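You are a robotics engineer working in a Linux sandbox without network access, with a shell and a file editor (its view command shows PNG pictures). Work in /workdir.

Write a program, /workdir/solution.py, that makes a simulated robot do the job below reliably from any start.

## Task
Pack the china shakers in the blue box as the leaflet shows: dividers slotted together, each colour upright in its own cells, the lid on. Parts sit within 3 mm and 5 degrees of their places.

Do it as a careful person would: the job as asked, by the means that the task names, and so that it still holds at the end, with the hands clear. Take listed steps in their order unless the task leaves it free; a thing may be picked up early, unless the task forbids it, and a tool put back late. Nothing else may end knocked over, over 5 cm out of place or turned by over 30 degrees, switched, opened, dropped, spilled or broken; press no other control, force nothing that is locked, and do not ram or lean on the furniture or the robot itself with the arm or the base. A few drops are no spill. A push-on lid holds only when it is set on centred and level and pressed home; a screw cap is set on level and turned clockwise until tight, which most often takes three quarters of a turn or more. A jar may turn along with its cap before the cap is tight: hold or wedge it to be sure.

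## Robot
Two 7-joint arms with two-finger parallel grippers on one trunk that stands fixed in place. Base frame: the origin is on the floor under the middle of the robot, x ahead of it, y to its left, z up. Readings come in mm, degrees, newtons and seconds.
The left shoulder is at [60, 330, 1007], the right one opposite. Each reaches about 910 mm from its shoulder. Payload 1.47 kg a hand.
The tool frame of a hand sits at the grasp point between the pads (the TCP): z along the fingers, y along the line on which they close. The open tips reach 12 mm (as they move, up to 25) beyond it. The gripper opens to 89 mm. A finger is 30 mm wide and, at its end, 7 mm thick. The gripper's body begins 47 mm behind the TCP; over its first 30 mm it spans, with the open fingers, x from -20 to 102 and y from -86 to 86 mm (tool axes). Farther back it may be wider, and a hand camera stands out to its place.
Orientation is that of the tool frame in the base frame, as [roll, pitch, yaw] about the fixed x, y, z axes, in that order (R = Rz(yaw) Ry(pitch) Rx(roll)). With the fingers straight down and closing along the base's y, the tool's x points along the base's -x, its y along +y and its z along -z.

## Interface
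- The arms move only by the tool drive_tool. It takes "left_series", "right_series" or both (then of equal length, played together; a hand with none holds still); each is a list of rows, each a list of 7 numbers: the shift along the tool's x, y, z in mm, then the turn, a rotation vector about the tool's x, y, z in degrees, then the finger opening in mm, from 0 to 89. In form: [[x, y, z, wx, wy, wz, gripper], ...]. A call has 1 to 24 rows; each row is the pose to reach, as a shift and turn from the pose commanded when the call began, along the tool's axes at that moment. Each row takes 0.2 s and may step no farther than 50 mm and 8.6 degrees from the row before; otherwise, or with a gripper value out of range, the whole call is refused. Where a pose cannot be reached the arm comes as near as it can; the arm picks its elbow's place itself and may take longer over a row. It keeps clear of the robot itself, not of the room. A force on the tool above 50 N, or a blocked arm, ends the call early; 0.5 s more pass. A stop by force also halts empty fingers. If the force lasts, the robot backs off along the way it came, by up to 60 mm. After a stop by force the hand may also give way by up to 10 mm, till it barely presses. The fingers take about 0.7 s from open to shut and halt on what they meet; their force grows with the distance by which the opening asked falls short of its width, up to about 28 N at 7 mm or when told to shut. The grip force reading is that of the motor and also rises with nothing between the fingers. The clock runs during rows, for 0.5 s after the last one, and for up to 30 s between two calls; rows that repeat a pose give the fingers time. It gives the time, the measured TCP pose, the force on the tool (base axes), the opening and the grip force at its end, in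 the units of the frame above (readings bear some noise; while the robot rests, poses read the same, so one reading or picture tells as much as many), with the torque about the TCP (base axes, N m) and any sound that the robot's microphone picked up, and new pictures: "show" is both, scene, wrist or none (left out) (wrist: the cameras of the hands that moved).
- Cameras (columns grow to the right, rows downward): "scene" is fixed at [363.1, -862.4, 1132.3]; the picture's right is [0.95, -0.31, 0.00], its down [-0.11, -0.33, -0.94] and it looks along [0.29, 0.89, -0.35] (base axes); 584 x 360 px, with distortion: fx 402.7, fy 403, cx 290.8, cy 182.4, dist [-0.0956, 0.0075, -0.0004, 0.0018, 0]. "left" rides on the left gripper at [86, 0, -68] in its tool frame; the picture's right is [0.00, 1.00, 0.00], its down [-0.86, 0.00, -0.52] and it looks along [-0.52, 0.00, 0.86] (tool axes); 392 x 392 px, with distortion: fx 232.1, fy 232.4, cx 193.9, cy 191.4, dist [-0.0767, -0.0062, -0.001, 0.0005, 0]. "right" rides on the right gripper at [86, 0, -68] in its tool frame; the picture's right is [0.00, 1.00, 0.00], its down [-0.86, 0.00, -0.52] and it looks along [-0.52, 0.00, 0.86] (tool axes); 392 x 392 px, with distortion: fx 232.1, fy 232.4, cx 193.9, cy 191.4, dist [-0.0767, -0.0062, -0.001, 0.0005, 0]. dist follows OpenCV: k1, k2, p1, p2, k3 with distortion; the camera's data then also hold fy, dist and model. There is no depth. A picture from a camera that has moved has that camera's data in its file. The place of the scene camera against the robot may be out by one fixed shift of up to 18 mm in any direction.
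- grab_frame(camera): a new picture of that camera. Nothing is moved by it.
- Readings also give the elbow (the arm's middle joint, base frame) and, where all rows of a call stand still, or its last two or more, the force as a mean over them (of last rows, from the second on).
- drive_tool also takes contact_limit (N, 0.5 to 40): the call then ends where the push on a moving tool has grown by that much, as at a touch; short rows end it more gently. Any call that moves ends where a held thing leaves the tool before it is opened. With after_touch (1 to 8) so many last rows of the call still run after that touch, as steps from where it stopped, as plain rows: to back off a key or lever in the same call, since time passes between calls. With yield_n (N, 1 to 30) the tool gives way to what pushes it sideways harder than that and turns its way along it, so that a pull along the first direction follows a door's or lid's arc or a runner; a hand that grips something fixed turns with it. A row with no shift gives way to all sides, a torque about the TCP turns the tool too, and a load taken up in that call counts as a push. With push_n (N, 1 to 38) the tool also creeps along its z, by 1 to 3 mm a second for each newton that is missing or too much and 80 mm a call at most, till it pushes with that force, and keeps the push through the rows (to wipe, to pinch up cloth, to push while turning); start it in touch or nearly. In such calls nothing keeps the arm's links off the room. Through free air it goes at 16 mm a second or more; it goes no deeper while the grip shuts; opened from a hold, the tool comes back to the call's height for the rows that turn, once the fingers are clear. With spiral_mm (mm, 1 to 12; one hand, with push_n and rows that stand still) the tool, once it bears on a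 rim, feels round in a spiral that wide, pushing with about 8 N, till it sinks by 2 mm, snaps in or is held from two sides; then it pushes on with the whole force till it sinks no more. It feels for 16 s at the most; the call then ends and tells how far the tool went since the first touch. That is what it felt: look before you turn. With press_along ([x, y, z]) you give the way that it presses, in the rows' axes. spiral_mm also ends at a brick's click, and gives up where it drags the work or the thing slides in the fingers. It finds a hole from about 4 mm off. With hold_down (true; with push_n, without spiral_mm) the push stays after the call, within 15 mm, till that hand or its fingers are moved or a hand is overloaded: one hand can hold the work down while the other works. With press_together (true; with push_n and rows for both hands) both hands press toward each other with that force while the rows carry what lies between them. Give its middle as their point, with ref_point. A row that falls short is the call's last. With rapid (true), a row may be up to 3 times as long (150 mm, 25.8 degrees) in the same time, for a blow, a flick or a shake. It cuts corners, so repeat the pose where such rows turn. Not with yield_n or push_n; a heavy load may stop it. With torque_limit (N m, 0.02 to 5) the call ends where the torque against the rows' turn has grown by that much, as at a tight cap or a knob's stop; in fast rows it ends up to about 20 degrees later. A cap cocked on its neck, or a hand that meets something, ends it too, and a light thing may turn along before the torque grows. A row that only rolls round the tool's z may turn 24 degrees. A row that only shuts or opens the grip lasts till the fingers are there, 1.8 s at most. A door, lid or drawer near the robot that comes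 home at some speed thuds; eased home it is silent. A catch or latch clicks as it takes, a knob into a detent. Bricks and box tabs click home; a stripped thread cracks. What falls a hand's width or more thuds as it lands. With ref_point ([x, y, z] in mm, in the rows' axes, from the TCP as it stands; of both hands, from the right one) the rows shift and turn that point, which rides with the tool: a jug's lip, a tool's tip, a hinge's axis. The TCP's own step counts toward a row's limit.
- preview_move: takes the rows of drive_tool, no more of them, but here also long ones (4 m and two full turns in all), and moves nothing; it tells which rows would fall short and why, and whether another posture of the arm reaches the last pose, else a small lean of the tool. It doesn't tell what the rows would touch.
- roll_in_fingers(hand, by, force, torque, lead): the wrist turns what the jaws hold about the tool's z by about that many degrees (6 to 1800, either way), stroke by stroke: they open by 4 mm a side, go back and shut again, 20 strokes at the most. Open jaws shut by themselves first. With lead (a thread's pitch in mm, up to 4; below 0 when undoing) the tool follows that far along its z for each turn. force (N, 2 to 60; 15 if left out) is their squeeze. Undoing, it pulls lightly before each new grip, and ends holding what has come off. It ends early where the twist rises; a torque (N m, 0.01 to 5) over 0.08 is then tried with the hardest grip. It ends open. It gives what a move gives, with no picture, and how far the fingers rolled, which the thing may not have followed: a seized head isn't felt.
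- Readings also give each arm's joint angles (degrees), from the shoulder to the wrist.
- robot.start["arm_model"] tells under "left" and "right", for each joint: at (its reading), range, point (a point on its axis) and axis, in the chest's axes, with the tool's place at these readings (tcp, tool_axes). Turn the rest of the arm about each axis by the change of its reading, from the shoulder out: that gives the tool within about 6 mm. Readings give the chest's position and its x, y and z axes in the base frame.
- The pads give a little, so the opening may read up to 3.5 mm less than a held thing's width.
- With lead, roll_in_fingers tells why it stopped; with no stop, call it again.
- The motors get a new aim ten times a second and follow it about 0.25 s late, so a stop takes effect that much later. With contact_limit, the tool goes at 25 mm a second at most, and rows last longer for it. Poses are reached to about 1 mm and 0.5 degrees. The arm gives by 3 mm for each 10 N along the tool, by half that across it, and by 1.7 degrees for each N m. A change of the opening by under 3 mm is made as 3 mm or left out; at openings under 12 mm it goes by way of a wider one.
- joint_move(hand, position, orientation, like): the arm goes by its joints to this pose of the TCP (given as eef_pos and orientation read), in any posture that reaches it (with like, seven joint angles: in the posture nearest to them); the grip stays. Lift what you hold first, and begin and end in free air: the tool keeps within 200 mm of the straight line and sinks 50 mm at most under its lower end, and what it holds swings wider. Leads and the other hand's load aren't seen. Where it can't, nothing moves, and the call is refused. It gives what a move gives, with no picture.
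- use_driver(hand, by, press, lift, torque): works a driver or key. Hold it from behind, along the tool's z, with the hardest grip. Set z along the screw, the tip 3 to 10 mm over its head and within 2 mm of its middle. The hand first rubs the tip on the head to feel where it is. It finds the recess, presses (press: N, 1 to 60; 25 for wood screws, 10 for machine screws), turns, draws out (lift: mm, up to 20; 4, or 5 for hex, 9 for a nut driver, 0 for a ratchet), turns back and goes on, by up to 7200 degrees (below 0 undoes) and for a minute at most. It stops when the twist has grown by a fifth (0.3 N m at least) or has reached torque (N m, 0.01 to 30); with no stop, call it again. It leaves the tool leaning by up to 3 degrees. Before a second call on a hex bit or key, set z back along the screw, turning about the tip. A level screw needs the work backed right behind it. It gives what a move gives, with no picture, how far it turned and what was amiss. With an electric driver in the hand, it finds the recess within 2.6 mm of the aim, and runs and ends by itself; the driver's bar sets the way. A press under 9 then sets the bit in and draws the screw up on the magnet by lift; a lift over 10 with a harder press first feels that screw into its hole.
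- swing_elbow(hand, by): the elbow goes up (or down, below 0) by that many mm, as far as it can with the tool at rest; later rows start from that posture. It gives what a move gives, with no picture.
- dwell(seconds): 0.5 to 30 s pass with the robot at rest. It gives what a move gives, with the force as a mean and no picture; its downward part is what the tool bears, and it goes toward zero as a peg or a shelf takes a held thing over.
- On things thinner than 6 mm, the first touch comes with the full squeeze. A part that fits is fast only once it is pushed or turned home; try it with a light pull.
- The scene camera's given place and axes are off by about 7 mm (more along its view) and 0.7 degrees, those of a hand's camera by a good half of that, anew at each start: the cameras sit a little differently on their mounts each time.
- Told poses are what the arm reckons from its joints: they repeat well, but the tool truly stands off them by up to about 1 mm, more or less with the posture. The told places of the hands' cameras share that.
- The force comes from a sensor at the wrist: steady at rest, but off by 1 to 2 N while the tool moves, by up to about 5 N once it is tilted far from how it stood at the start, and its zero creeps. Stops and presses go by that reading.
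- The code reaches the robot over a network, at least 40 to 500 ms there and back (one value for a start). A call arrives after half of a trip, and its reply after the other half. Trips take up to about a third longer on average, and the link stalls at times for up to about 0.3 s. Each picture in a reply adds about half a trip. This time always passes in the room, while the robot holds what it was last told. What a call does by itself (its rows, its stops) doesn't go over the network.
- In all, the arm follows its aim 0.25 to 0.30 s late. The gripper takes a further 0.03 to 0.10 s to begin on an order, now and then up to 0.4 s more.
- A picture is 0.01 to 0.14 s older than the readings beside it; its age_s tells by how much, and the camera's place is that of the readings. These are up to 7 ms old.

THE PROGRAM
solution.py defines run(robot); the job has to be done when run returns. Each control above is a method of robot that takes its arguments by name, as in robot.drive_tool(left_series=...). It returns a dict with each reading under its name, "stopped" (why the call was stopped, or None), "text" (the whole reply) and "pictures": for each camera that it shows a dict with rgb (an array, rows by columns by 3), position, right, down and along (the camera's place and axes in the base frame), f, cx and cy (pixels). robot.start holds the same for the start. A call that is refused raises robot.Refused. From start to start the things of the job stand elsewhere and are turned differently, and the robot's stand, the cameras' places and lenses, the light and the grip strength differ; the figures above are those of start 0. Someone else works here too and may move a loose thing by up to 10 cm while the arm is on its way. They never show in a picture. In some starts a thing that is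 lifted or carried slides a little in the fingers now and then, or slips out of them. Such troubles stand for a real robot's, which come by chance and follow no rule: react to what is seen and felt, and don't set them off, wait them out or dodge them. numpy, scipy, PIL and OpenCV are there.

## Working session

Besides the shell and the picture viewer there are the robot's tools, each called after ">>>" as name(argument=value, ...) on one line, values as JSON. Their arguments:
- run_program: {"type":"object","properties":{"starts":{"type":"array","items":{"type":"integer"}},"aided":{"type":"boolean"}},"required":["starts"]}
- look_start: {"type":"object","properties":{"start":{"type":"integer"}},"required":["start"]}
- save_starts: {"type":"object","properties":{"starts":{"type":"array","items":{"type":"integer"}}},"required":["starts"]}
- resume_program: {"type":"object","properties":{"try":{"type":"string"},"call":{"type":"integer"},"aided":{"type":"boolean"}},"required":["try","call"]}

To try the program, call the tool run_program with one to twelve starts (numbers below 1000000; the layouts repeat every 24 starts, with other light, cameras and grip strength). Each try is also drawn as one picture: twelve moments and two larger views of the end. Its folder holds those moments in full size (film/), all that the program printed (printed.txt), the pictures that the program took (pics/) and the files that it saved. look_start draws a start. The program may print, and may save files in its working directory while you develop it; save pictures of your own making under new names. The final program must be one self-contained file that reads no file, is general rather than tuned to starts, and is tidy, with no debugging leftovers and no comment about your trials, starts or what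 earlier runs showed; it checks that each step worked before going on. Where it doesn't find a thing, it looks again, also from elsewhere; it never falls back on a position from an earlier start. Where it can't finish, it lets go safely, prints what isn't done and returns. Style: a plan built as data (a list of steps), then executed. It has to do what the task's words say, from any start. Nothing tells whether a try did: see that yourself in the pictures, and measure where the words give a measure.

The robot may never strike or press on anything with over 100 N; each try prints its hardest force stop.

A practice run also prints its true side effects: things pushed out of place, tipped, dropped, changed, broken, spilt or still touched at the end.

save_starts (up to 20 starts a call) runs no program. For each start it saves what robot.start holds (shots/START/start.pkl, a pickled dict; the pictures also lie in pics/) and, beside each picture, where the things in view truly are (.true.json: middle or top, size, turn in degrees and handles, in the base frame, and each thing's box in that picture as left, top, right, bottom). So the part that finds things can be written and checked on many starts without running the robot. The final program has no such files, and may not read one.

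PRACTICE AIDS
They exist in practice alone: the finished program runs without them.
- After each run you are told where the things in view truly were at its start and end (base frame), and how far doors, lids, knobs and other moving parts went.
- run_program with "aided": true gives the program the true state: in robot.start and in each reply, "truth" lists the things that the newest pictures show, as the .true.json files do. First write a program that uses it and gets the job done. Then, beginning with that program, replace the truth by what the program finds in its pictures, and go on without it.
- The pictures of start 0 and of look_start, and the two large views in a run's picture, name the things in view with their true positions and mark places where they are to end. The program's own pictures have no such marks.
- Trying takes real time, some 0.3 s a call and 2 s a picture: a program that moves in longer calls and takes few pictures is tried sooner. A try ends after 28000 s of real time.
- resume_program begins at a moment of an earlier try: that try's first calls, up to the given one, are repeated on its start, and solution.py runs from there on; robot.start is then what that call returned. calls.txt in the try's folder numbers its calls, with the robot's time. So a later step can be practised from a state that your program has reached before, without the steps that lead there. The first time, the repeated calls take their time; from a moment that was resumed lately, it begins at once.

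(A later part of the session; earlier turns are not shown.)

View /workdir/v/a.png

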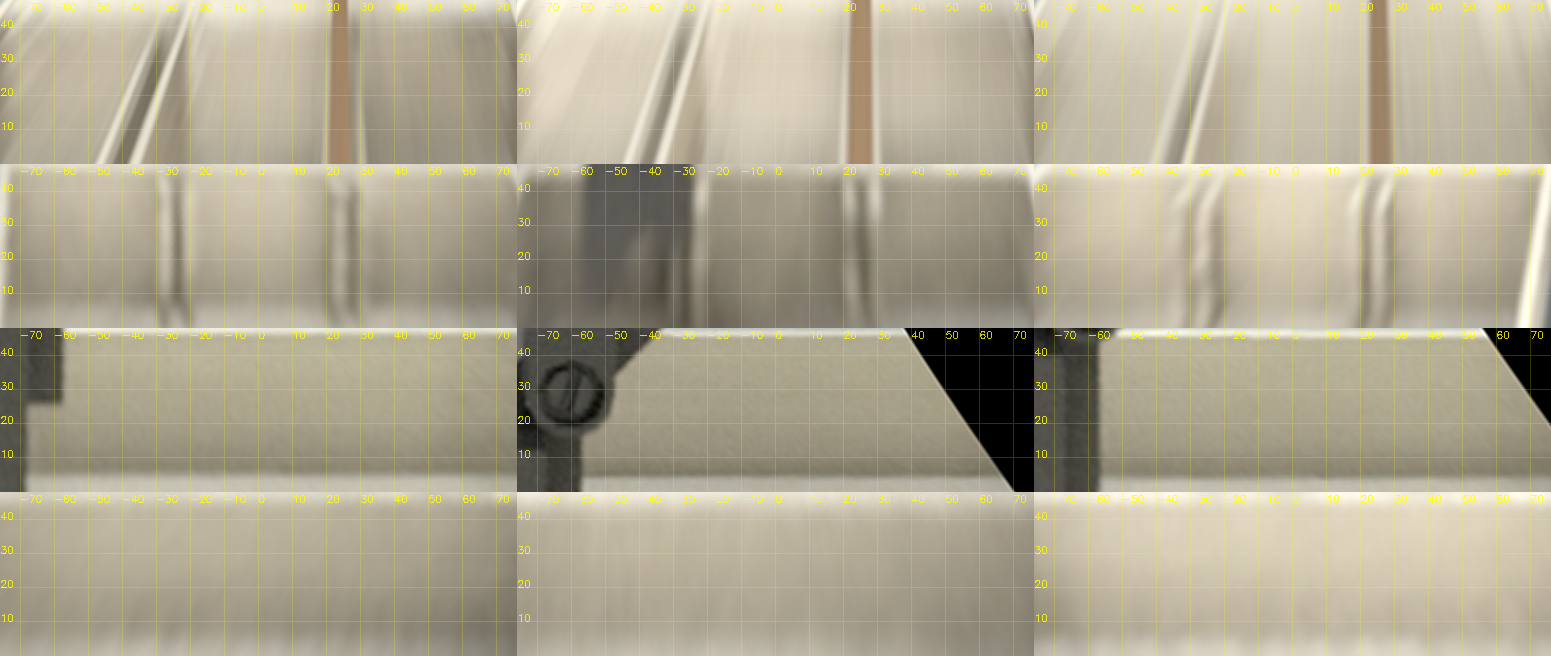

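```bash
cd /workdir && ls -la . dev && wc -l dev/*.py && cat dev/p1_geometry.py dev/p2_view.py dev/p3_hand.py
```

```text
.:
total 176
drwxr-xr-x 10 agent agent  4096 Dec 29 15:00 .
drwxr-xr-x 22 root  root   4096 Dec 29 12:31 ..
drwxr-xr-x  2 agent agent  4096 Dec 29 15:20 __pycache__
-rw-r--r--  1 agent agent   143 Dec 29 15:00 build.sh
drwxr-xr-x  2 agent agent  4096 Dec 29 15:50 dev
-rw-r--r--  1 agent agent   369 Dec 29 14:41 ed.py
-rw-r--r--  1 agent agent  9597 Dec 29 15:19 lib.py
-rw-r--r--  1 agent agent  1784 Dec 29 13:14 meas.py
drwxr-xr-x  2 agent agent  4096 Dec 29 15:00 old
drwxr-xr-x  2 agent agent  4096 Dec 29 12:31 pics
drwxr-xr-x 35 agent agent  4096 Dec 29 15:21 runs
drwxr-xr-x 25 agent agent  4096 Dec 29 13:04 shots
-rw-r--r--  1 agent agent 92875 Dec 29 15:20 solution.py
drwxr-xr-x  3 agent agent  4096 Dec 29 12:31 start0
-rw-r--r--  1 agent agent   720 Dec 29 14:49 t.py
-rw-r--r--  1 agent agent   744 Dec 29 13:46 t2.py
-rw-r--r--  1 agent agent  1080 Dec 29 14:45 t_find.py
drwxr-xr-x  2 agent agent  4096 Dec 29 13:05 v
-rw-r--r--  1 agent agent   587 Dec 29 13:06 v.py

dev:
total 120
drwxr-xr-x  2 agent agent  4096 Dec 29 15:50 .
drwxr-xr-x 10 agent agent  4096 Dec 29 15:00 ..
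-rw-r--r--  1 agent agent  9124 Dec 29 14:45 p1_geometry.py
-rw-r--r--  1 agent agent  5217 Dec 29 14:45 p2_view.py
-rw-r--r--  1 agent agent 10936 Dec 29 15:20 p3_hand.py
-rw-r--r--  1 agent agent  3727 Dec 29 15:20 p4_table.py
-rw-r--r--  1 agent agent  9093 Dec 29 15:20 p5_fit.py
-rw-r--r--  1 agent agent  3702 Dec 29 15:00 p6_shapes.py
-rw-r--r--  1 agent agent  7064 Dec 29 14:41 p7_find.py
-rw-r--r--  1 agent agent 13944 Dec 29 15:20 p8_bench.py
-rw-r--r--  1 agent agent 14068 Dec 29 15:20 p9_moves.py
-rw-r--r--  1 agent agent 13752 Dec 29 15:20 p9x_job.py
-rw-r--r--  1 agent agent  2254 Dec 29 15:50 z_debug.py
  225 dev/p1_geometry.py
  124 dev/p2_view.py
  231 dev/p3_hand.py
   83 dev/p4_table.py
  180 dev/p5_fit.py
   68 dev/p6_shapes.py
  136 dev/p7_find.py
  282 dev/p8_bench.py
  264 dev/p9_moves.py
  316 dev/p9x_job.py
   47 dev/z_debug.py
 1956 total
import functools
import itertools
from collections import namedtuple

import cv2
import numpy as np
from scipy import ndimage
from scipy.linalg import block_diag
from scipy.spatial import ConvexHull
from scipy.spatial.transform import Rotation

inv = np.linalg.inv
norm = np.linalg.norm
UP = np.array([0.0, 0.0, 1.0])


class Trouble(Exception):
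    """A step did not go as planned."""


# --------------------------------------------------------------------------
# Poses: 4 x 4 matrices in mm, angles in degrees
# --------------------------------------------------------------------------

def frame(axes=np.eye(3), origin=(0, 0, 0)):
    pose = np.eye(4)
    pose[:3, :3], pose[:3, 3] = axes, origin
    return pose


def shift(x=0.0, y=0.0, z=0.0):
    return frame(origin=(x, y, z))


def turn(x=0.0, y=0.0, z=0.0):
    return frame(Rotation.from_rotvec([x, y, z], degrees=True).as_matrix())


def apply(pose, points):
    return np.asarray(points, float) @ pose[:3, :3].T + pose[:3, 3]


def turn_of(pose):
    return Rotation.from_matrix(pose[:3, :3]).as_rotvec(degrees=True)


def unit(vectors):
    return vectors / np.maximum(norm(vectors, axis=-1, keepdims=True), 1e-9)


def wrap(angle):
    return (angle + 180) % 360 - 180


def bearing(vectors):
    return np.degrees(np.arctan2(vectors[..., 1], vectors[..., 0]))


def polar(angle, length=1.0):
    return length * np.array([np.cos(np.radians(angle)), np.sin(np.radians(angle))])


def angle_between(a, b):
    return np.degrees(np.arccos(np.clip(unit(a) @ unit(b), -1, 1)))


def tipping(axis):
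    """The least turn that takes the vertical to this axis."""
    hinge = np.cross(UP, axis)
    return turn(*unit(hinge) * angle_between(UP, axis))


def about(point, motion):
    return shift(*point) @ motion @ shift(*-point)


def raised(pose, height):
    return shift(z=height) @ pose


def apart(a, b):
    """Distance and angle between two poses."""
    return norm(a[:3, 3] - b[:3, 3]), norm(turn_of(inv(a) @ b))


def corners(low, high):
    return np.array(list(itertools.product(*zip(low, high))), float)


# --------------------------------------------------------------------------
# Shapes: each gives distances, what it hides, and the outline to look for
# --------------------------------------------------------------------------

Outline = namedtuple('Outline', 'points tangents inward tones')


class Blocks:
    """A shape made of blocks.  Each edge is (from, to, way into its face,
    normal of that face, normal of the next face if only seen as a silhouette, tone)."""

    def __init__(self, blocks, edges=(), spacing=5.0):
        self.low, self.high = (np.array(side, float) for side in zip(*blocks))
        self.middle = (self.low.min(0) + self.high.max(0)) / 2
        self.radius = norm(self.high.max(0) - self.middle)
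        rows, self.tones = [], []
        for start, end, inward, facing, beyond, tone in edges:
            count = max(2, int(norm(end - start) / spacing))
            for part in (np.arange(count) + 0.5) / count:
                rows.append([start + part * (end - start), unit(end - start), inward, facing, beyond])
                self.tones.append(tone)
        self.edges, self.tones = np.array(rows, float).reshape(-1, 5, 3), np.array(self.tones)

    def distance(self, points):
        beyond = np.maximum(self.low - points[:, None], points[:, None] - self.high)
        return (norm(np.maximum(beyond, 0), axis=2) + np.minimum(beyond.max(2), 0)).min(1)

    def hides(self, points, eye):
        rays = points - eye
        rays = np.where(np.abs(rays) < 1e-6, 1e-6, rays)[:, None]
        a, b = (self.low + 0.2 - eye) / rays, (self.high - 0.2 - eye) / rays
        enter, leave = np.minimum(a, b).max(2), np.maximum(a, b).min(2)
        return ((enter < leave) & (enter < 1) & (leave > 0)).any(1)

    def outline(self, eye):
        points, tangents, inward, facing, beyond = self.edges.transpose(1, 0, 2)
        sight = unit(eye - points)
        seen = ((sight * facing).sum(1) > 0.1) & ((sight * beyond).sum(1) <= 0)
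        seen[seen] = ~self.hides(points[seen] + 0.3 * facing[seen], eye)
        return Outline(points[seen], tangents[seen], inward[seen], self.tones[seen])

    @functools.lru_cache(None)
    def skin(self, spacing):
        return np.vstack([hull_points(corners(low, high), spacing) for low, high in zip(self.low, self.high)])


def face_edges(low, high, axis, side, tone, silhouette=True, hole=False):
    """The four edges of one face of a block, or of a hole in a face."""
    axes, ends = np.eye(3), np.array([low, high], float)
    edges = []
    for across, end in itertools.product([k for k in range(3) if k != axis], (0, 1)):
        start, stop = ends.copy()
        start[axis] = stop[axis] = ends[side, axis]
        start[across] = stop[across] = ends[end, across]
        outward = axes[across] * (2 * end - 1)
        edges.append((start, stop, outward if hole else -outward, axes[axis] * (2 * side - 1),
                      outward * silhouette, tone))
    return edges


def block_edges(low, high, tone):
    return [edge for axis in range(3) for side in (0, 1) for edge in face_edges(low, high, axis, side, tone)]


def hull_points(eight, spacing):
    """Points all over the faces of a six-sided body."""
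    body = eight.reshape(2, 2, 2, 3)
    counts = [2 + int(norm(np.diff(body, axis=k), axis=-1).max() / spacing) for k in range(3)]
    grid = np.stack(np.meshgrid(*[np.linspace(0, 1, n) for n in counts], indexing='ij'), -1).reshape(-1, 3)
    grid = grid[((grid == 0) | (grid == 1)).any(1)]
    a, b, c = np.stack([1 - grid, grid], -1).transpose(1, 0, 2)
    return np.einsum('ni,nj,nk,ijkd->nd', a, b, c, body)


class Turned:
    """A shape that is round about its z, given by (height, radius) from the foot up, with a gold band."""

    def __init__(self, tone, profile, band):
        self.tone, self.band = tone, band
        self.z, self.r = np.array(profile, float).T
        self.height = self.z[-1]
        self.middle = UP * self.height / 2
        self.radius = np.hypot(self.r, self.z - self.height / 2).max()
        slopes = unit(np.stack([np.diff(self.z), -np.diff(self.r)], 1))
        self.normals = np.vstack([[0, -1], slopes, [0, 1]])

    def width_at(self, z):
        return np.interp(z, self.z, self.r)

    def distance(self, points):
        z = points[..., 2]
        side = np.hypot(points[..., 0], points[..., 1]) - self.width_at(z)
        end = np.maximum(-z, z - self.height)
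        return np.hypot(np.maximum(side, 0), np.maximum(end, 0)) + np.minimum(np.maximum(side, end), 0)

    def pierced(self, points, eye, beyond):
        rays = unit(points - eye)
        depths = (rays @ (self.middle - eye))[:, None] + np.linspace(-self.radius, self.radius, 41)
        inside = self.distance(eye + depths[..., None] * rays[:, None]) < -0.3
        return (inside & (beyond | (depths < norm(points - eye, axis=1)[:, None]))).any(1)

    def hides(self, points, eye):
        return self.pierced(points, eye, False)

    def outline(self, eye):
        far, towards = max(np.hypot(*eye[:2]), 1e-6), np.arctan2(eye[1], eye[0])
        rows = []
        ring = np.radians(np.arange(4, 360, 8)) + towards
        for k, (z, r) in enumerate(zip(self.z, self.r)):
            below, above = self.normals[k], self.normals[k + 1]
            sight = np.stack([far * np.cos(ring - towards) - r, np.full(len(ring), eye[2] - z)], 1)
            if below[0] * above[1] > below[1] * above[0]:
                rim = (sight @ below) * (sight @ above) < 0
                rows += [(a, r, z, 1, 0, 0, *unit(below + above)) for a in ring[rim]]
            if k + 1 < len(self.z):
                cosine = (r - above[1] * (eye[2] - z) / above[0]) / far
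                heights = np.arange(z + 1, self.z[k + 1] - 0.5, 2.0) if abs(cosine) < 1 else ()
                rows += [(towards + side * np.arccos(cosine), self.width_at(h), h, 0, -above[1], above[0], *above)
                         for h in heights for side in (-1, 1)]
        a, r, z, t_round, t_out, t_up, n_out, n_up = np.array(rows).reshape(-1, 8).T[..., None]
        out = np.hstack([np.cos(a), np.sin(a), 0 * a])
        points = r * out + z * UP
        tangents = t_round * np.cross(UP, out) + t_out * out + t_up * UP
        seen = ~self.pierced(points, eye, True)
        sides = points[seen], tangents[seen], -(n_out * out + n_up * UP)[seen], np.full(seen.sum(), self.tone)
        out = np.stack([np.cos(ring), np.sin(ring), 0 * ring], 1)
        points = self.width_at(self.band) * out + self.band * UP
        seen = (unit(eye - points) * out).sum(1) > 0.6
        band = points[seen], np.cross(UP, out[seen]), np.tile(UP, (seen.sum(), 1)), np.full(seen.sum(), 'gold')
        return Outline(*map(np.concatenate, zip(sides, band)))

    @functools.lru_cache(None)
    def skin(self, spacing):
        heights = np.union1d(self.z, np.arange(0, self.height, spacing))
        ring = np.linspace(0, 2 * np.pi, int(120 / spacing), endpoint=False)
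        return np.array([(r * np.cos(a), r * np.sin(a), z) for z, r in zip(heights, self.width_at(heights)) for a in ring])


# --------------------------------------------------------------------------
# Pictures
# --------------------------------------------------------------------------

TABLE = 740.0
MOUNT = shift(86.5, 0, -67.8) @ turn(y=-31.13) @ turn(z=90)

# Ranges of brightness, green against red and blue against green, measured against the table top.
TONES = {
    'table': ((-0.5, 0.5), (-0.04, 0.04), (-0.06, 0.06)),
    'red': ((-1.6, 0.4), (-3.0, -0.62), (-0.52, 0.2)),
    'yellow': ((-1.0, 0.7), (-0.48, -0.1), (-3.0, -0.66)),
    'blue': ((-1.15, 0.4), (-0.3, 0.45), (0.26, 2.0)),
    'green': ((-1.5, 0.3), (-0.1, 2.0), (-2.0, -0.22)),
    'white': ((-0.25, 2.0), (-0.2, -0.05), (-0.17, 0.14)),
    'black': ((-4.0, -0.42), (-0.42, 0.03), (-0.42, 0.18)),
    'cream': ((-0.5, 2.0), (-0.18, -0.06), (-0.2, -0.03)),
    'pale': ((-0.6, 2.0), (-0.22, -0.02), (-0.22, 0.1)),
    'navy': ((-4.0, -0.45), (0.06, 0.8), (0.04, 0.42)),
    'wood': ((-2.5, 0.5), (-0.55, -0.2), (-0.68, -0.17)),
    'card': ((-2.5, -0.4), (-0.58, -0.22), (-0.7, -0.17)),
    'gold': ((-1.5, 1.0), (-0.6, -0.1), (-1.5, -0.25)),
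    'tab': ((-2.0, -0.3), (-0.75, -0.3), (-0.22, 0.05)),
}


def camera_pose(picture):
    axes = np.array([picture['right'], picture['down'], picture['along']], float).T
    return frame(Rotation.from_matrix(axes).as_matrix(), picture['position'])


def sample(image, pixels):
    """The image's values at pixel places of any shape."""
    flat = pixels.reshape(-1, 2).astype(np.float32)
    padded = np.vstack([flat, np.zeros((256 - len(flat) % 256, 2), np.float32)]).reshape(-1, 256, 2)
    values = cv2.remap(image, padded, None, cv2.INTER_LINEAR, borderValue=0)
    return values.reshape(-1, *image.shape[2:])[:len(flat)].reshape(pixels.shape[:-1] + image.shape[2:])


def shades(rgb, blur):
    """Brightness, green against red, and blue against green, as logarithms."""
    red, green, blue = np.log(cv2.GaussianBlur(rgb, (0, 0), blur) + 4).transpose(2, 0, 1)
    return np.dstack([(red + green + blue) / 3, green - red, blue - green])


class Lens:
    def __init__(self, picture):
        self.focal = np.array([picture['f'], picture.get('fy', picture['f'])])
        self.centre = np.array([picture['cx'], picture['cy']])
        self.distortion = picture.get('dist', np.zeros(5))
        self.size = picture['rgb'].shape[:2]

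    def project(self, points):
        """Pixel places of points given in the camera's frame; far outside for those behind it."""
        flat = points[..., :2] / np.maximum(points[..., 2:], 1e-3)
        flat = flat / np.maximum(norm(flat, axis=-1, keepdims=True) / 1.65, 1)
        x, y = flat[..., 0], flat[..., 1]
        k1, k2, p1, p2, k3 = self.distortion
        r2 = x * x + y * y
        scale = 1 + r2 * (k1 + r2 * (k2 + r2 * k3))
        bent = np.stack([x * scale + 2 * p1 * x * y + p2 * (r2 + 2 * x * x),
                         y * scale + 2 * p2 * x * y + p1 * (r2 + 2 * y * y)], -1)
        return np.where(points[..., 2:] > 5, bent * self.focal + self.centre, -1000.0)


class View:
    """One picture of a hand's camera."""

    def __init__(self, hand, picture):
        self.hand, self.gap = hand, hand.gap
        self.told = camera_pose(picture)
        self.rgb = picture['rgb'].astype(np.float32)
        self.open = hand.open_field()
        self.shades = (shades(self.rgb, 0.7) - self.table_shade()).astype(np.float32)
        self.tones = {}

    def table_shade(self):
        """The table top's colour, which all others are measured against: a little greener than the gripper."""
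        smooth = shades(self.rgb, 1.5)
        housing = np.median(smooth[-12:-2, 150:-150].reshape(-1, 3), axis=0)
        shade = self.hand.table_shade
        if shade is None:
            shade = np.array([4.85, housing[1] + 0.08, -0.035])
        pixels = smooth[::3, ::3][self.open[::3, ::3] > 0]
        pixels = pixels[np.abs(pixels[:, 0] - 4.85) < 0.55]
        for width in (0.04, 0.035, 0.025, 0.025):
            alike = pixels[norm((pixels[:, 1:] - shade[1:]) * (1, 0.6), axis=1) < width]
            if len(alike) < 250:
                return shade
            shade = np.median(alike, axis=0)
        self.hand.table_shade = shade
        return shade

    @property
    def pose(self):
        return shift(*self.hand.offset) @ self.told @ self.hand.fix

    @property
    def tool(self):
        return shift(*self.hand.offset) @ self.told @ inv(MOUNT)

    @property
    def eye(self):
        return self.pose[:3, 3]

    def project(self, points):
        return self.hand.lens.project(apply(inv(self.pose), points))

    def shows(self, points):
        return sample(self.open, self.project(points)) > 0.99

    def tone(self, name):
        """How well each pixel has this tone, from 0 to 1."""
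        if name not in self.tones:
            low, high = np.array(TONES[name], np.float32).T
            soft = np.minimum((high - low) / 2, (0.2, 0.08, 0.08)).astype(np.float32)
            within = np.minimum(self.shades - low, high - self.shades) / soft + 0.5
            self.tones[name] = within.clip(0, 1).min(2)
        return self.tones[name]

    def tone_at(self, name, points):
        return sample(self.tone(name), self.project(points))


# --------------------------------------------------------------------------
# The hands
# --------------------------------------------------------------------------

FINGERS_DOWN = turn(x=180)
WRIST_BEHIND, WRIST_OFFSET, ARM_SPAN = 247.0, 76.0, 641.0
MAX_SPIN, MAX_LEAN = 155.0, 61.0


def tool_pose(position, yaw, lean=(0, 0)):
    """Fingers down, camera towards `yaw`, then tipped so that they point towards `lean` (x, y degrees)."""
    return shift(*position) @ turn(lean[1], -lean[0]) @ turn(z=yaw) @ FINGERS_DOWN


def lean_of(pose):
    x, y, _ = turn_of(tipping(-pose[:3, 2]))
    return np.array([-y, x])


def yaw_of(poses):
    return np.degrees(np.arctan2(poses[..., 1, 0] + poses[..., 0, 1], poses[..., 0, 0] - poses[..., 1, 1]))


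def tip_depth(gap):
    """How far the finger tips reach beyond the TCP."""
    return np.sqrt(55.0 ** 2 - (gap / 2 - 9) ** 2) - 30


def gripper_parts(gap):
    """The gripper as six-sided bodies in the tool frame: fingers and housing first, then the rest."""
    def body(low, high):
        return np.array([(level[0][i], level[1][j], level[2]) for i in (0, 1) for j in (0, 1) for level in (low, high)], float)
    g, tip = gap / 2, tip_depth(gap)
    finger = [corners((-15, g, tip - 10), (15, g + 7, tip)),
              corners((-15, g, tip - 46), (15, g + 14, tip - 10)),
              body(((-14, 14), (g + 1, g + 17), tip - 42), ((-14, 14), (min(g + 1, 30), g + 53 - g / 6), tip - 72)),
              corners((-10, 45, tip - 90), (10, g + 53 - g / 6, tip - 72))]
    housing = body(((-21, 31), (-54, 54), -47), ((-38, 38), (-52, 52), -155))
    return finger + [part * (1, -1, 1) for part in finger] + [housing], [
        corners((72, -16, -103), (112, 16, -66)), corners((-57, -20, -123), (-30, 20, -83)),
        body(((70, 90), (-6, 6), -90), ((30, 50), (-6, 6), -130)), corners((-40, -50, -290), (40, 50, -155))]


@functools.lru_cache(None)
def gripper_skin(gap):
    near, rest = gripper_parts(gap)
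    return np.vstack([hull_points(part, 6 if part[:, 2].max() > -30 else 16) for part in near + rest])


class Hand:
    """One arm with its gripper and camera."""

    def __init__(self, robot, side):
        self.robot, self.side = robot, side
        start = robot.start
        chest = frame(np.array(start['chest axes']).T, start['chest position'])
        self.shoulder = apply(chest, start['arm_model'][side]['point'][0])
        self.sense = np.sign(start['arm_model'][side]['axis'][0][2])
        self.bias, self.offset, self.fix = np.zeros(3), np.zeros(3), np.eye(4)
        self.read(start)
        self.order = min(self.gap, 89.0)
        self.lens = Lens(start['pictures'][side])
        self.table_shade = None
        self.load, self.grip = None, None

    def read(self, reply):
        side = self.side
        axes = Rotation.from_euler('xyz', reply[side + '_orientation'], degrees=True).as_matrix()
        self.told = frame(axes, reply[side + '_eef_pos'] + self.bias)
        self.gap = reply[side + '_finger_gap']
        self.force = np.array(reply[side + '_ft_force'])
        self.joints = reply[side + '_joint angles']
        self.elbow = np.array(reply[side + '_elbow'])
        self.reply = reply

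    @property
    def pose(self):
        return shift(*self.offset) @ self.told

    # The camera

    def open_field(self):
        """Where the gripper does not block the camera's picture."""
        field = np.ones(self.lens.size, np.uint8)
        for part in gripper_parts(np.clip(self.gap, 0, 89))[0]:
            pixels = self.lens.project(apply(inv(MOUNT @ self.fix), hull_points(part, 8)))
            cv2.fillConvexPoly(field, cv2.convexHull(pixels[pixels[:, 0] > -999].astype(np.int32)), 0)
        return cv2.erode(field, np.ones((9, 9), np.uint8), borderValue=0).astype(np.float32)

    def nudge(self, change):
        """Correct the camera's place on its mount, and the arm's place in the room."""
        self.fix = self.fix @ shift(*change[:3]) @ turn(*change[3:6])
        self.offset = self.offset + change[6:]

    def look(self):
        """Take a picture; from then on the tool's place is reckoned as the camera's is."""
        view = View(self, self.robot.grab_frame(camera=self.side)['pictures'][self.side])
        told = view.told @ inv(MOUNT)
        self.bias, self.told = self.bias + told[:3, 3] - self.told[:3, 3], told
        if self.load:
            self.load.pose = self.pose @ self.grip
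        return view

    # Reach

    def over(self, heading, distance, height, spin=0.0, lean=0.0):
        """A pose given from the shoulder, the fingers leaning away from it."""
        position = np.r_[self.shoulder[:2] + polar(heading, distance), TABLE + height]
        return tool_pose(position, heading + spin, polar(heading, lean))

    @property
    def rest(self):
        return self.over(12 * np.sign(self.shoulder[1]), 350, 310)

    def heading(self, poses):
        return bearing(poses[..., :3, 3] - self.shoulder)

    def wrist(self, poses):
        """Where the wrist's centre is with the arm as little stretched as it can be."""
        axis = poses[..., :3, 2]
        back = poses[..., :3, 3] - WRIST_BEHIND * axis
        home = self.shoulder - back
        return back + WRIST_OFFSET * unit(home - axis * (home * axis).sum(-1, keepdims=True))

    def slack(self, poses):
        """Millimetres of reach to spare."""
        return ARM_SPAN - norm(self.wrist(poses) - self.shoulder, axis=-1)

    def spin(self, poses):
        """The tool's yaw against the arm's own direction: about what the last joint has to turn."""
        return wrap(yaw_of(poses) - self.heading(poses))

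    def strain(self, poses):
        """How awkward the poses are for the arm; endless where it cannot take them."""
        slack, spin = self.slack(poses), np.abs(self.spin(poses))
        lean = np.degrees(np.arccos(np.clip(-poses[..., 2, 2], -1, 1)))
        cost = (lean / 15) ** 2 + (spin / 110) ** 4 + np.maximum(12 - slack, 0) / 4
        return np.where((slack > -3) & (slack < ARM_SPAN - 230) & (spin < MAX_SPIN) & (lean < MAX_LEAN), cost, np.inf)

    def leant(self, pose, angle):
        """The pose with the fingers turned away from the shoulder, about their tips."""
        return about(apply(pose, (0, 0, 18)), turn(*polar(self.heading(pose) - 90, angle))) @ pose

    def eased(self, pose):
        """The pose, leant as far as it takes to reach it."""
        return next((leant for leant in (self.leant(pose, angle) for angle in range(50)) if self.slack(leant) > 0), pose)

    def aimed(self, point, spin, distance):
        """A pose from which the camera sees the point."""
        heading = bearing(point - self.shoulder)
        sight = apply(MOUNT, distance * unit(np.array([0, -0.2, 1])))
        for lean, back in [(lean, 0) for lean in range(12, 41, 4)] + [(40, back) for back in range(20, 400, 20)]:
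            pose = tool_pose((0, 0, 0), heading + spin, polar(heading, lean))
            pose = shift(*-polar(heading, back)) @ shift(*point - apply(pose, sight)) @ pose
            if self.slack(pose) > 10:
                break
        return pose

    def skin(self, pose, gap):
        """Points all over the gripper and the wrist."""
        ball = unit(hull_points(corners((-1, -1, -1), (1, 1, 1)), 1))
        return np.vstack([apply(pose, gripper_skin(round(gap))), self.wrist(pose) + 60 * ball])

    # Moving

    def way(self, start, goal, step=48.0):
        """Poses along a straight line, turning the way that the last joint allows."""
        ends = [np.r_[pose[:3, 3], lean_of(pose), self.spin(pose) + self.heading(pose)] for pose in (start, goal)]
        change = ends[1] - ends[0]
        if abs(wrap(change[5])) < 20:
            change[5] = wrap(change[5])
        count = int(np.ceil(max(norm(change[:3]) / step, norm(change[3:]) / min(8, step / 2), 1)))
        states = ends[0] + np.outer(np.arange(1, count + 1) / count, change)
        return [tool_pose(state[:3], state[5], state[3:5]) for state in states]

    def route(self, goals, step=48.0):
        """Poses by way of the goals, with a halt at each so that no corner is cut."""
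        return [pose for a, b in zip([self.pose, *goals], goals) for pose in self.way(a, b, step) + [b]]

    def rows(self, start, poses):
        steps = [inv(start) @ pose for pose in poses]
        return [[float(value) for value in (*step[:3, 3], *turn_of(step), self.order)] for step in steps]

    def drive(self, poses, **options):
        """Play the poses; tells why the arm was stopped, if it was."""
        start = self.pose
        while poses:
            count = min(len(poses), 24)
            while count > 1 and max(apart(start, pose)[1] for pose in poses[:count]) > 165:
                count -= 1
            self.read(self.robot.drive_tool(**{self.side + '_series': self.rows(start, poses[:count])}, **options))
            if self.reply['stopped']:
                return self.reply['stopped']
            start, poses = poses[count - 1], poses[count:]
            if poses and (apart(start, self.pose)[0] > 10 or apart(start, self.pose)[1] > 5):
                return 'fell short'
        return None

    def move(self, *goals, step=48.0, **options):
        """Go by way of the goals, and check the arrival."""
        stopped = self.drive(self.route(goals, step), **options)
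        if not stopped and apart(self.pose, goals[-1])[0] > 3:
            stopped = self.drive(self.route(goals[-1:], step), **options)
        distance, angle = apart(self.pose, goals[-1])
        if stopped or distance > 6 or angle > 3:
            raise Trouble(f'the {self.side} hand did not arrive ({stopped or f"{distance:.0f} mm, {angle:.0f} degrees off"})')

    def open_to(self, gap):
        self.order = float(gap)
        self.drive([self.pose])

    def raise_elbow(self):
        """Swing the elbow back up if it has wandered to the side."""
        aside = (self.elbow - self.shoulder)[:2] @ polar(self.heading(self.pose) + 90)
        if abs(aside) > 70:
            before = self.pose, np.round(self.joints), self.elbow
            self.read(self.robot.swing_elbow(hand=self.side, by=100))
            LOG('elbow', round(aside), round((self.elbow - self.shoulder)[:2] @ polar(self.heading(self.pose) + 90)), before[1], np.round(self.joints), self.elbow - before[2], np.array(apart(before[0], self.pose)))

    def repose(self, goal):
        """Go to a pose by the joints, into the plain elbow-up posture."""
        like = [self.sense * self.heading(goal), 10, 0, 95, 0, 75, -self.sense * self.spin(goal)]
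        angles = Rotation.from_matrix(goal[:3, :3]).as_euler('xyz', degrees=True)
        try:
            self.read(self.robot.joint_move(hand=self.side, position=goal[:3, 3].tolist(), orientation=angles.tolist(),
                                            like=[float(angle) for angle in like]))
        except self.robot.Refused:
            LOG('repose refused')
            self.move(goal)
```

```bash
cd /workdir && cat dev/p4_table.py dev/p5_fit.py dev/p6_shapes.py
```

```text
# --------------------------------------------------------------------------
# The table
# --------------------------------------------------------------------------

class Region:
    """The convex hull of points on the floor plan."""

    def __init__(self, points):
        self.sides = ConvexHull(points[:, :2]).equations

    def depth(self, points):
        """How far inside the points lie."""
        return -(points[..., :2] @ self.sides[:, :2].T + self.sides[:, 2]).max(-1)


class Table:
    """What the pictures so far tell of the table top, on a grid."""

    STEP = 10.0

    def __init__(self, hands):
        self.shoulders = np.array([hand.shoulder for hand in hands])
        x, y = np.meshgrid(np.arange(0, 1100, self.STEP), np.arange(-1000, 1100, self.STEP), indexing='ij')
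        self.grid = np.dstack([x, y, np.full(x.shape, TABLE)])
        self.cells = np.zeros(x.shape, bool)
        self.top = self.room = None
        self.renew()

    def renew(self):
        """Forget what was seen on the table, but not where the table is."""
        self.seen, self.bare = np.zeros(self.cells.shape), np.zeros(self.cells.shape)
        self.sights = [np.zeros(self.grid.shape)]

    def add(self, view):
        seen = view.shows(self.grid) & (norm(self.grid - view.eye, axis=2) < 750)
        self.seen += seen
        self.bare += seen * view.tone_at('table', self.grid)
        self.sights.append(unit(view.eye - self.grid) * (seen & (norm(self.grid - view.eye, axis=2) < 500))[..., None])
        patches, count = ndimage.label(ndimage.binary_opening(self.bare > 0.45 * self.seen))
        sizes = np.bincount(patches.ravel())
        self.extend((patches > 0) & (sizes[patches] > 60))

    def bears(self, thing):
        self.extend((thing.distance(self.grid.reshape(-1, 3) + 2 * UP) < 0).reshape(self.cells.shape))

    def extend(self, cells):
        self.cells = self.cells | cells
        if self.cells.any():
            self.top = Region(self.grid[self.cells])
            self.room = Region(np.vstack([self.grid[self.cells], self.shoulders * (0, 1.5, 0)]))

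    def wanted(self):
        """Places in reach that are not known to be empty, how much each is wanted, and from where it was seen."""
        inside = self.top.depth(self.grid)
        near = norm(self.grid[..., None, :2] - self.shoulders[:, :2], axis=-1).min(-1) < 880
        sights = np.array(self.sights)
        count = sights.any(-1).sum(0)
        empty = self.bare > 0.7 * self.seen
        need = np.where(inside > 15, np.where(empty, 0.4 * (count < 2), 0.75 ** count * (count < 6)),
                        (inside > -100) * (self.seen == 0))
        chosen = (need > 0) & near
        chosen[::2], chosen[:, ::2] = False, False
        return self.grid[chosen], need[chosen], sights[:, chosen]


def gain(hand, pose, field, places, need, sights):
    """How much new a picture from this pose would tell of these places."""
    camera = pose @ MOUNT
    rays = camera[:3, 3] - places
    shown = sample(field, hand.lens.project(apply(inv(camera), places + 20 * UP))) * (norm(rays, axis=1) < 480)
    novelty = np.degrees(np.arccos((sights * unit(rays)).sum(-1).max(0).clip(-1, 1))).clip(0, 35) / 35
    return (shown * need * novelty).sum()


def lookouts(hand, table):
    """Poses high over the table, clear of whatever stands around it."""
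    side = np.sign(hand.shoulder[1])
    poses = [hand.over(side * heading, distance, 290, spin, lean) for heading in range(-36, 61, 12)
             for distance in (420, 500, 580, 660) for spin in (-100, 0, 100) for lean in (5, 20, 35)]
    return [pose for pose in poses if hand.slack(pose) > 10 and table.room.depth(pose[:3, 3]) > 220
            and side * pose[1, 3] > -100]


# --------------------------------------------------------------------------
# Fitting shapes to pictures
# --------------------------------------------------------------------------

# For each kind of edge: the tone on its inner side, and whether that side is the lighter (1) or darker (-1) one.
EDGES = {'rim': ('pale', 1), 'crest': ('wood', 1), 'card': ('wood', -1), 'top': ('wood', 0), 'navy': ('navy', 0), 'tab': ('tab', 0),
         'red': ('red', 0), 'yellow': ('yellow', 0), 'blue': ('blue', 0), 'green': ('green', 0),
         'white': ('white', 0), 'black': ('black', -1), 'gold': ('gold', 0), 'finger': ('black', -1)}

Trace = namedtuple('Trace', 'thing view points normals places scores')


class Thing:
    def __init__(self, name, pose, shape=None):
        self.name, self.shape, self.pose = name, shape or SHAPES[name], pose
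        self.packed = None

    @property
    def middle(self):
        return apply(self.pose, self.shape.middle)

    @property
    def tilt(self):
        return angle_between(self.pose[:3, 2], UP)

    def at(self, pose):
        return Thing(self.name, pose, self.shape)

    def skin(self, spacing=8):
        return apply(self.pose, self.shape.skin(spacing))

    def distance(self, points):
        return self.shape.distance(apply(inv(self.pose), points))

    def hides(self, points, eye):
        rays = unit(points - eye)
        hidden = norm(np.cross(rays, self.middle - eye), axis=1) < self.shape.radius
        if hidden.any():
            back = inv(self.pose)
            hidden[hidden] = self.shape.hides(apply(back, points[hidden]), apply(back, eye))
        return hidden

    def nudge(self, twist):
        self.pose = shift(*twist[:3]) @ about(self.middle, turn(*twist[3:])) @ self.pose


def visible(points, view, others):
    seen = view.shows(points)
    for other in others:
        if seen.any():
            seen[seen] = ~other.hides(points[seen], view.eye)
    return seen


def trace(thing, view, others, reach):
    """The three likeliest edges across each point of the thing's outline, within `reach` pixels."""
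    outline = thing.shape.outline(apply(inv(thing.pose), view.eye))
    seen = np.ones(len(outline.points), bool)
    if others is not None:
        seen = visible(apply(thing.pose, outline.points), view, [other for other in others if other is not thing])
    if seen.sum() < 6:
        return None
    points, tangents, inward, kinds = (part[seen] for part in outline)
    pixels, along, into = (view.project(apply(thing.pose, points + step)) for step in (0, tangents / 2, inward / 2))
    along = unit(along - pixels)
    normals = along[:, ::-1] * (1, -1)
    normals *= np.where((normals * (into - pixels)).sum(1, keepdims=True) < 0, -1, 1)
    offsets = np.arange(-reach - 3, reach + 3.1, 0.5)
    grid = (pixels[:, None, None] + normals[:, None, None] * offsets[:, None, None]
            + along[:, None, None] * np.array([[-1], [0], [1]]))
    slopes = ndimage.gaussian_filter1d(sample(view.rgb, grid).mean(2), 1.3, axis=1, order=1)
    contrast, lighter = norm(slopes, axis=2), slopes.sum(2)
    scores = contrast / (contrast + 4)
    for kind in set(kinds):
        tone, sign = EDGES[kind]
        rows = kinds == kind
        share = sample(view.tone(tone), grid[rows, :, 1])
        inner = np.maximum(np.roll(share, -2, 1), np.roll(share, -4, 1))
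        outer = np.minimum(np.roll(share, 3, 1), np.roll(share, 5, 1))
        scores[rows] *= (0.15 + 0.85 * inner) * (np.where(sign * lighter[rows] > 0, 1, 0.1) if sign else 1 - 0.6 * outer)
    scores *= (contrast > np.roll(contrast, 1, 1)) & (contrast >= np.roll(contrast, -1, 1)) & (np.abs(offsets) <= reach)
    best = np.argsort(-scores, axis=1)[:, :3]
    before, peak, after = (np.take_along_axis(np.roll(contrast, k, 1), best, 1) for k in (1, 0, -1))
    exact = offsets[best] + 0.25 * np.clip((after - before) / np.maximum(2 * peak - before - after, 1e-6), -1, 1)
    return Trace(thing, view, points, normals, (normals * pixels).sum(1, keepdims=True) + exact,
                 np.take_along_axis(scores, best, 1))


def misses(found, spread):
    """For each point of a trace, the way in pixels to its edge, and that edge's weight."""
    pixels = found.view.project(apply(found.thing.pose, found.points))
    ways = found.places - (found.normals * pixels).sum(1, keepdims=True)
    weights = found.scores / (1 + (ways / spread) ** 2) ** 2
    best = weights.argmax(1)[:, None]
    return np.take_along_axis(ways, best, 1)[:, 0], np.take_along_axis(weights, best, 1)[:, 0]


def levers(found):
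    """How each point's place across its edge changes with the thing's pose and with the camera's."""
    pose, camera = found.thing.pose, found.view.pose
    points = apply(inv(camera) @ pose, found.points)
    moved = found.view.hand.lens.project(points + 0.1 * np.vstack([np.zeros(3), np.eye(3)])[:, None])
    slope = ((moved[1:] - moved[0]) * found.normals).sum(-1).T / 0.1
    own = slope @ camera[:3, :3].T
    return (np.hstack([own, np.radians(np.cross(apply(pose, found.points) - found.thing.middle, own))]),
            -np.hstack([slope, np.radians(np.cross(points, slope)), own * (found.thing.name != 'fingers')]))


def finger_marks(gap):
    """Edges of the wide open or shut fingers: they tell where the camera sits on its hand."""
    x, y, z = np.eye(3)
    lines = [((15, 2, 22.75), (15, 5.5, 22.75), -z), ((15, 6.07, 8), (15, 6.07, 21), -y),
             ((15, 7.5, 5.25), (15, 11.3, 5.25), -z), ((15, 11.77, -12), (15, 11.77, 4), -y)]
    if gap > 45:
        lines = [((-10, 0.16, 11), (10, 0.16, 11), y), ((15, 2.5, 10.65), (15, 6.5, 10.65), -z),
                 ((15, 7.56, -3), (15, 7.56, 10), -y), ((-15, 0.27, -25), (-15, 0.27, 5), y)]
    out = y * gap / 2 * (gap > 45)
    return Blocks([((0, 0, 50), (1, 1, 51))],
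                  [((start + out) * mirror, (end + out) * mirror, inward * mirror, x, 0 * x, 'finger')
                   for start, end, inward in lines for mirror in ((1, 1, 1), (1, -1, 1))], 1.0)


def doubt(shifts, turns, axes=np.eye(3)):
    """The stiffness of a pose that may be out by about so many mm along, and degrees about, the axes."""
    return block_diag(*[axes @ np.diag(np.array(sizes, float) ** -2) @ axes.T for sizes in (shifts, turns)])


ON_TABLE = doubt((20, 20, 0.5), (0.01, 0.01, 10))
LEVEL = doubt((10, 10, 5), (0.01, 0.01, 5))
LOOSE = doubt((20, 20, 10), (10, 10, 10))
AT_REST = doubt((5, 5, 0.7), (0.5, 0.5, 3))
ASKEW = doubt((4, 4, 1.5), (2, 2, 3))
CAMERA = block_diag(doubt((4, 4, 4), (0.5, 0.5, 0.5)), np.eye(3) / 1.5 ** 2)


def fit(freedom, views, others=(), reaches=(6, 3, 2), hands=()):
    """Move things, each as its doubt allows, and the cameras of `hands`, till outlines lie on edges."""
    movers = {**freedom, **{hand: CAMERA for hand in hands}}
    stiffness = block_diag(*movers.values())
    ends = np.cumsum([len(block) for block in movers.values()])
    slots = {mover: np.arange(end - len(movers[mover]), end) for mover, end in zip(movers, ends)}
    moved = np.zeros(len(stiffness))
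    for hand in hands:
        moved[slots[hand]] = np.r_[hand.fix[:3, 3], turn_of(hand.fix), hand.offset]
    for reach in reaches:
        traces = [trace(thing, view, others, reach) for thing in freedom for view in views]
        traces += [trace(Thing('fingers', view.tool, finger_marks(view.gap)), view, None, reach)
                   for view in views if view.hand in hands and not 1 < view.gap < 88]
        traces = [found for found in traces if found]
        for spread in (reach, 0.7 * reach, 0.5 * reach, 0.5 * reach):
            normal, pull = stiffness.copy(), -stiffness @ moved
            for found in traces:
                ways, weights = misses(found, spread)
                weights = weights * min(1.0, np.sqrt(40 / len(ways)))
                parts = [(slots[mover], lever) for mover, lever in zip((found.thing, found.view.hand), levers(found))
                         if mover in slots]
                index, lever = (np.hstack(part) for part in zip(*parts))
                normal[np.ix_(index, index)] += lever.T @ (lever * weights[:, None])
                pull[index] += lever.T @ (ways * weights)
            step = np.linalg.solve(normal, pull)
            moved += step
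            for mover in movers:
                mover.nudge(step[slots[mover]])


def filling(thing, views, others=()):
    """The share of a shaker's side that shows its colour."""
    core = thing.middle + 0.7 * (thing.skin(10) - thing.middle)
    rest = [other for other in others if other is not thing]
    tones = np.concatenate([view.tone_at(thing.name, core[visible(core, view, rest)]) for view in views])
    return tones.mean() if len(tones) else 0.0


def support(thing, views, others=()):
    """The share of the thing's outline that lies on fitting edges, and the number of points that tell so."""
    traces = [trace(thing, view, others, 2) for view in views]
    weights = np.concatenate([misses(found, 1.8)[1] for found in traces if found] or [[]])
    return (np.minimum(weights / 0.4, 1).mean() if len(weights) else 0.0), len(weights)


# --------------------------------------------------------------------------
# The parts: each has its origin under its middle, x along its length and z up
# --------------------------------------------------------------------------

FLOOR, RIM, LEDGE, BOARD, PITCH = 4.0, 46.0, 26.0, 8.0, 49.0
LID_TOP, TAB_TOP = 46.7, 66.2


def slab(x, y, bottom, top):
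    return (-x, -y, bottom), (x, y, top)


def walls(x, y, thickness, bottom, top):
    return [((-x, -y, bottom), (thickness - x, y, top)), ((x - thickness, -y, bottom), (x, y, top)),
            ((-x, -y, bottom), (x, thickness - y, top)), ((-x, y - thickness, bottom), (x, y, top))]


def box_shape():
    edges = face_edges(*slab(101.05, 77.05, 0, RIM), 2, 1, 'rim', silhouette=False)
    edges += face_edges(*slab(97.85, 73.85, 0, RIM), 2, 1, 'rim', silhouette=False, hole=True)
    edges += block_edges(*slab(104.7, 80.7, 0, LEDGE), 'navy')
    return Blocks(walls(101, 77, 3, 0, RIM) + walls(104.7, 80.7, 6, 0, LEDGE) + [slab(101, 77, 0, FLOOR)], edges)


def divider_shape(length, top_slots=()):
    """A strip of card; its crest is broken by the slots, and bevelled at them and at the ends."""
    x, y, z = np.eye(3)
    half = length / 2
    cuts = [-half] + [slot + side * 1.9 for slot in top_slots for side in (-1, 1)] + [half]
    blocks, edges = [slab(half, 1.5, 0, 38)], []
    for start, end in zip(cuts[::2], cuts[1::2]):
        blocks.append(((start + 2, -1.5, 37), (end - 2, 1.5, 40)))
        for side in (-y, y):
            ends = [1.5 * side + 40 * z + x * along for along in (start + 3, end - 3)]
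            edges += [(*ends, -side, z, side, 'top'), (*ends, -side, z, -side, 'crest')]
        for along, inward in ((start, x), (end, -x)):
            ends = [along * x + 38 * z + 1.5 * side for side in (-y, y)]
            edges.append((*ends, inward, unit(z - inward), 0 * x, 'top' if abs(along) == half else 'crest'))
    for side in (-y, y):
        edges.append((1.5 * side - x * (half - 3), 1.5 * side + x * (half - 3), z, side, -z, 'card'))
        for end in (-x, x):
            ends = [1.5 * side + half * end + z * height for height in (3, 37)]
            edges += [(*ends, -end, side, end, 'card'), (*ends, -side, end, side, 'card')]
    return Blocks(blocks, edges, 3.0)


def lid_shape():
    tab = slab(6.3, 21.2, LID_TOP, TAB_TOP)
    edges = block_edges(*slab(105, 81, 0, LID_TOP), 'navy') + block_edges(*tab, 'tab')
    edges += face_edges(*slab(92.85, 68.85, 0, LID_TOP), 2, 1, 'navy', silhouette=False, hole=True)
    return Blocks(walls(105, 81, 12, LID_TOP - 2, LID_TOP) + walls(105, 81, 3, 0, LID_TOP) + [tab], edges)


LEAFLET = Blocks([((-212, 0, -150), (212, 306, 0))], face_edges((-212, 0, 0), (212, 306, 0), 2, 1, 'white', False), 8.0)
PLANK = Blocks([slab(133.3, 129.4, 0, BOARD)], block_edges(*slab(133.3, 129.4, 0, BOARD), 'top'), 8.0)
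BOX = box_shape()
LID = lid_shape()
DIVIDERS = {'long divider': divider_shape(194, (-PITCH, 0, PITCH)), 'short divider': divider_shape(146)}
SHAKERS = {name: Turned(name, profile, 53.0) for name, profile in {
    'red': [(0, 18.3), (33, 18.7), (42, 11.5), (53, 11.9), (58.5, 11.5), (62, 9)],
    'yellow': [(0, 15.3), (8, 18.6), (26, 18.7), (44, 12.7), (53, 13.7), (59, 12.8), (62, 10)],
    'blue': [(0, 18.7), (5.3, 18.9), (7.2, 14.8), (52, 11.4), (58.3, 11.5), (62, 8.8)],
    'green': [(0, 12), (12, 18.2), (24.5, 17.8), (43, 10.2), (53, 11), (58.5, 10.5), (62, 8)],
    'white': [(0, 18.5), (5.2, 19), (7.2, 15.1), (53, 14.8), (58.5, 14.2), (62, 11.3)],
    'black': [(0, 15), (19, 18.5), (43.5, 14.2), (53, 15.2), (58.5, 14.6), (62, 10.5)]}.items()}
SHAPES = {'leaflet': LEAFLET, 'board': PLANK, 'box': BOX, 'lid': LID, **DIVIDERS, **SHAKERS}
```

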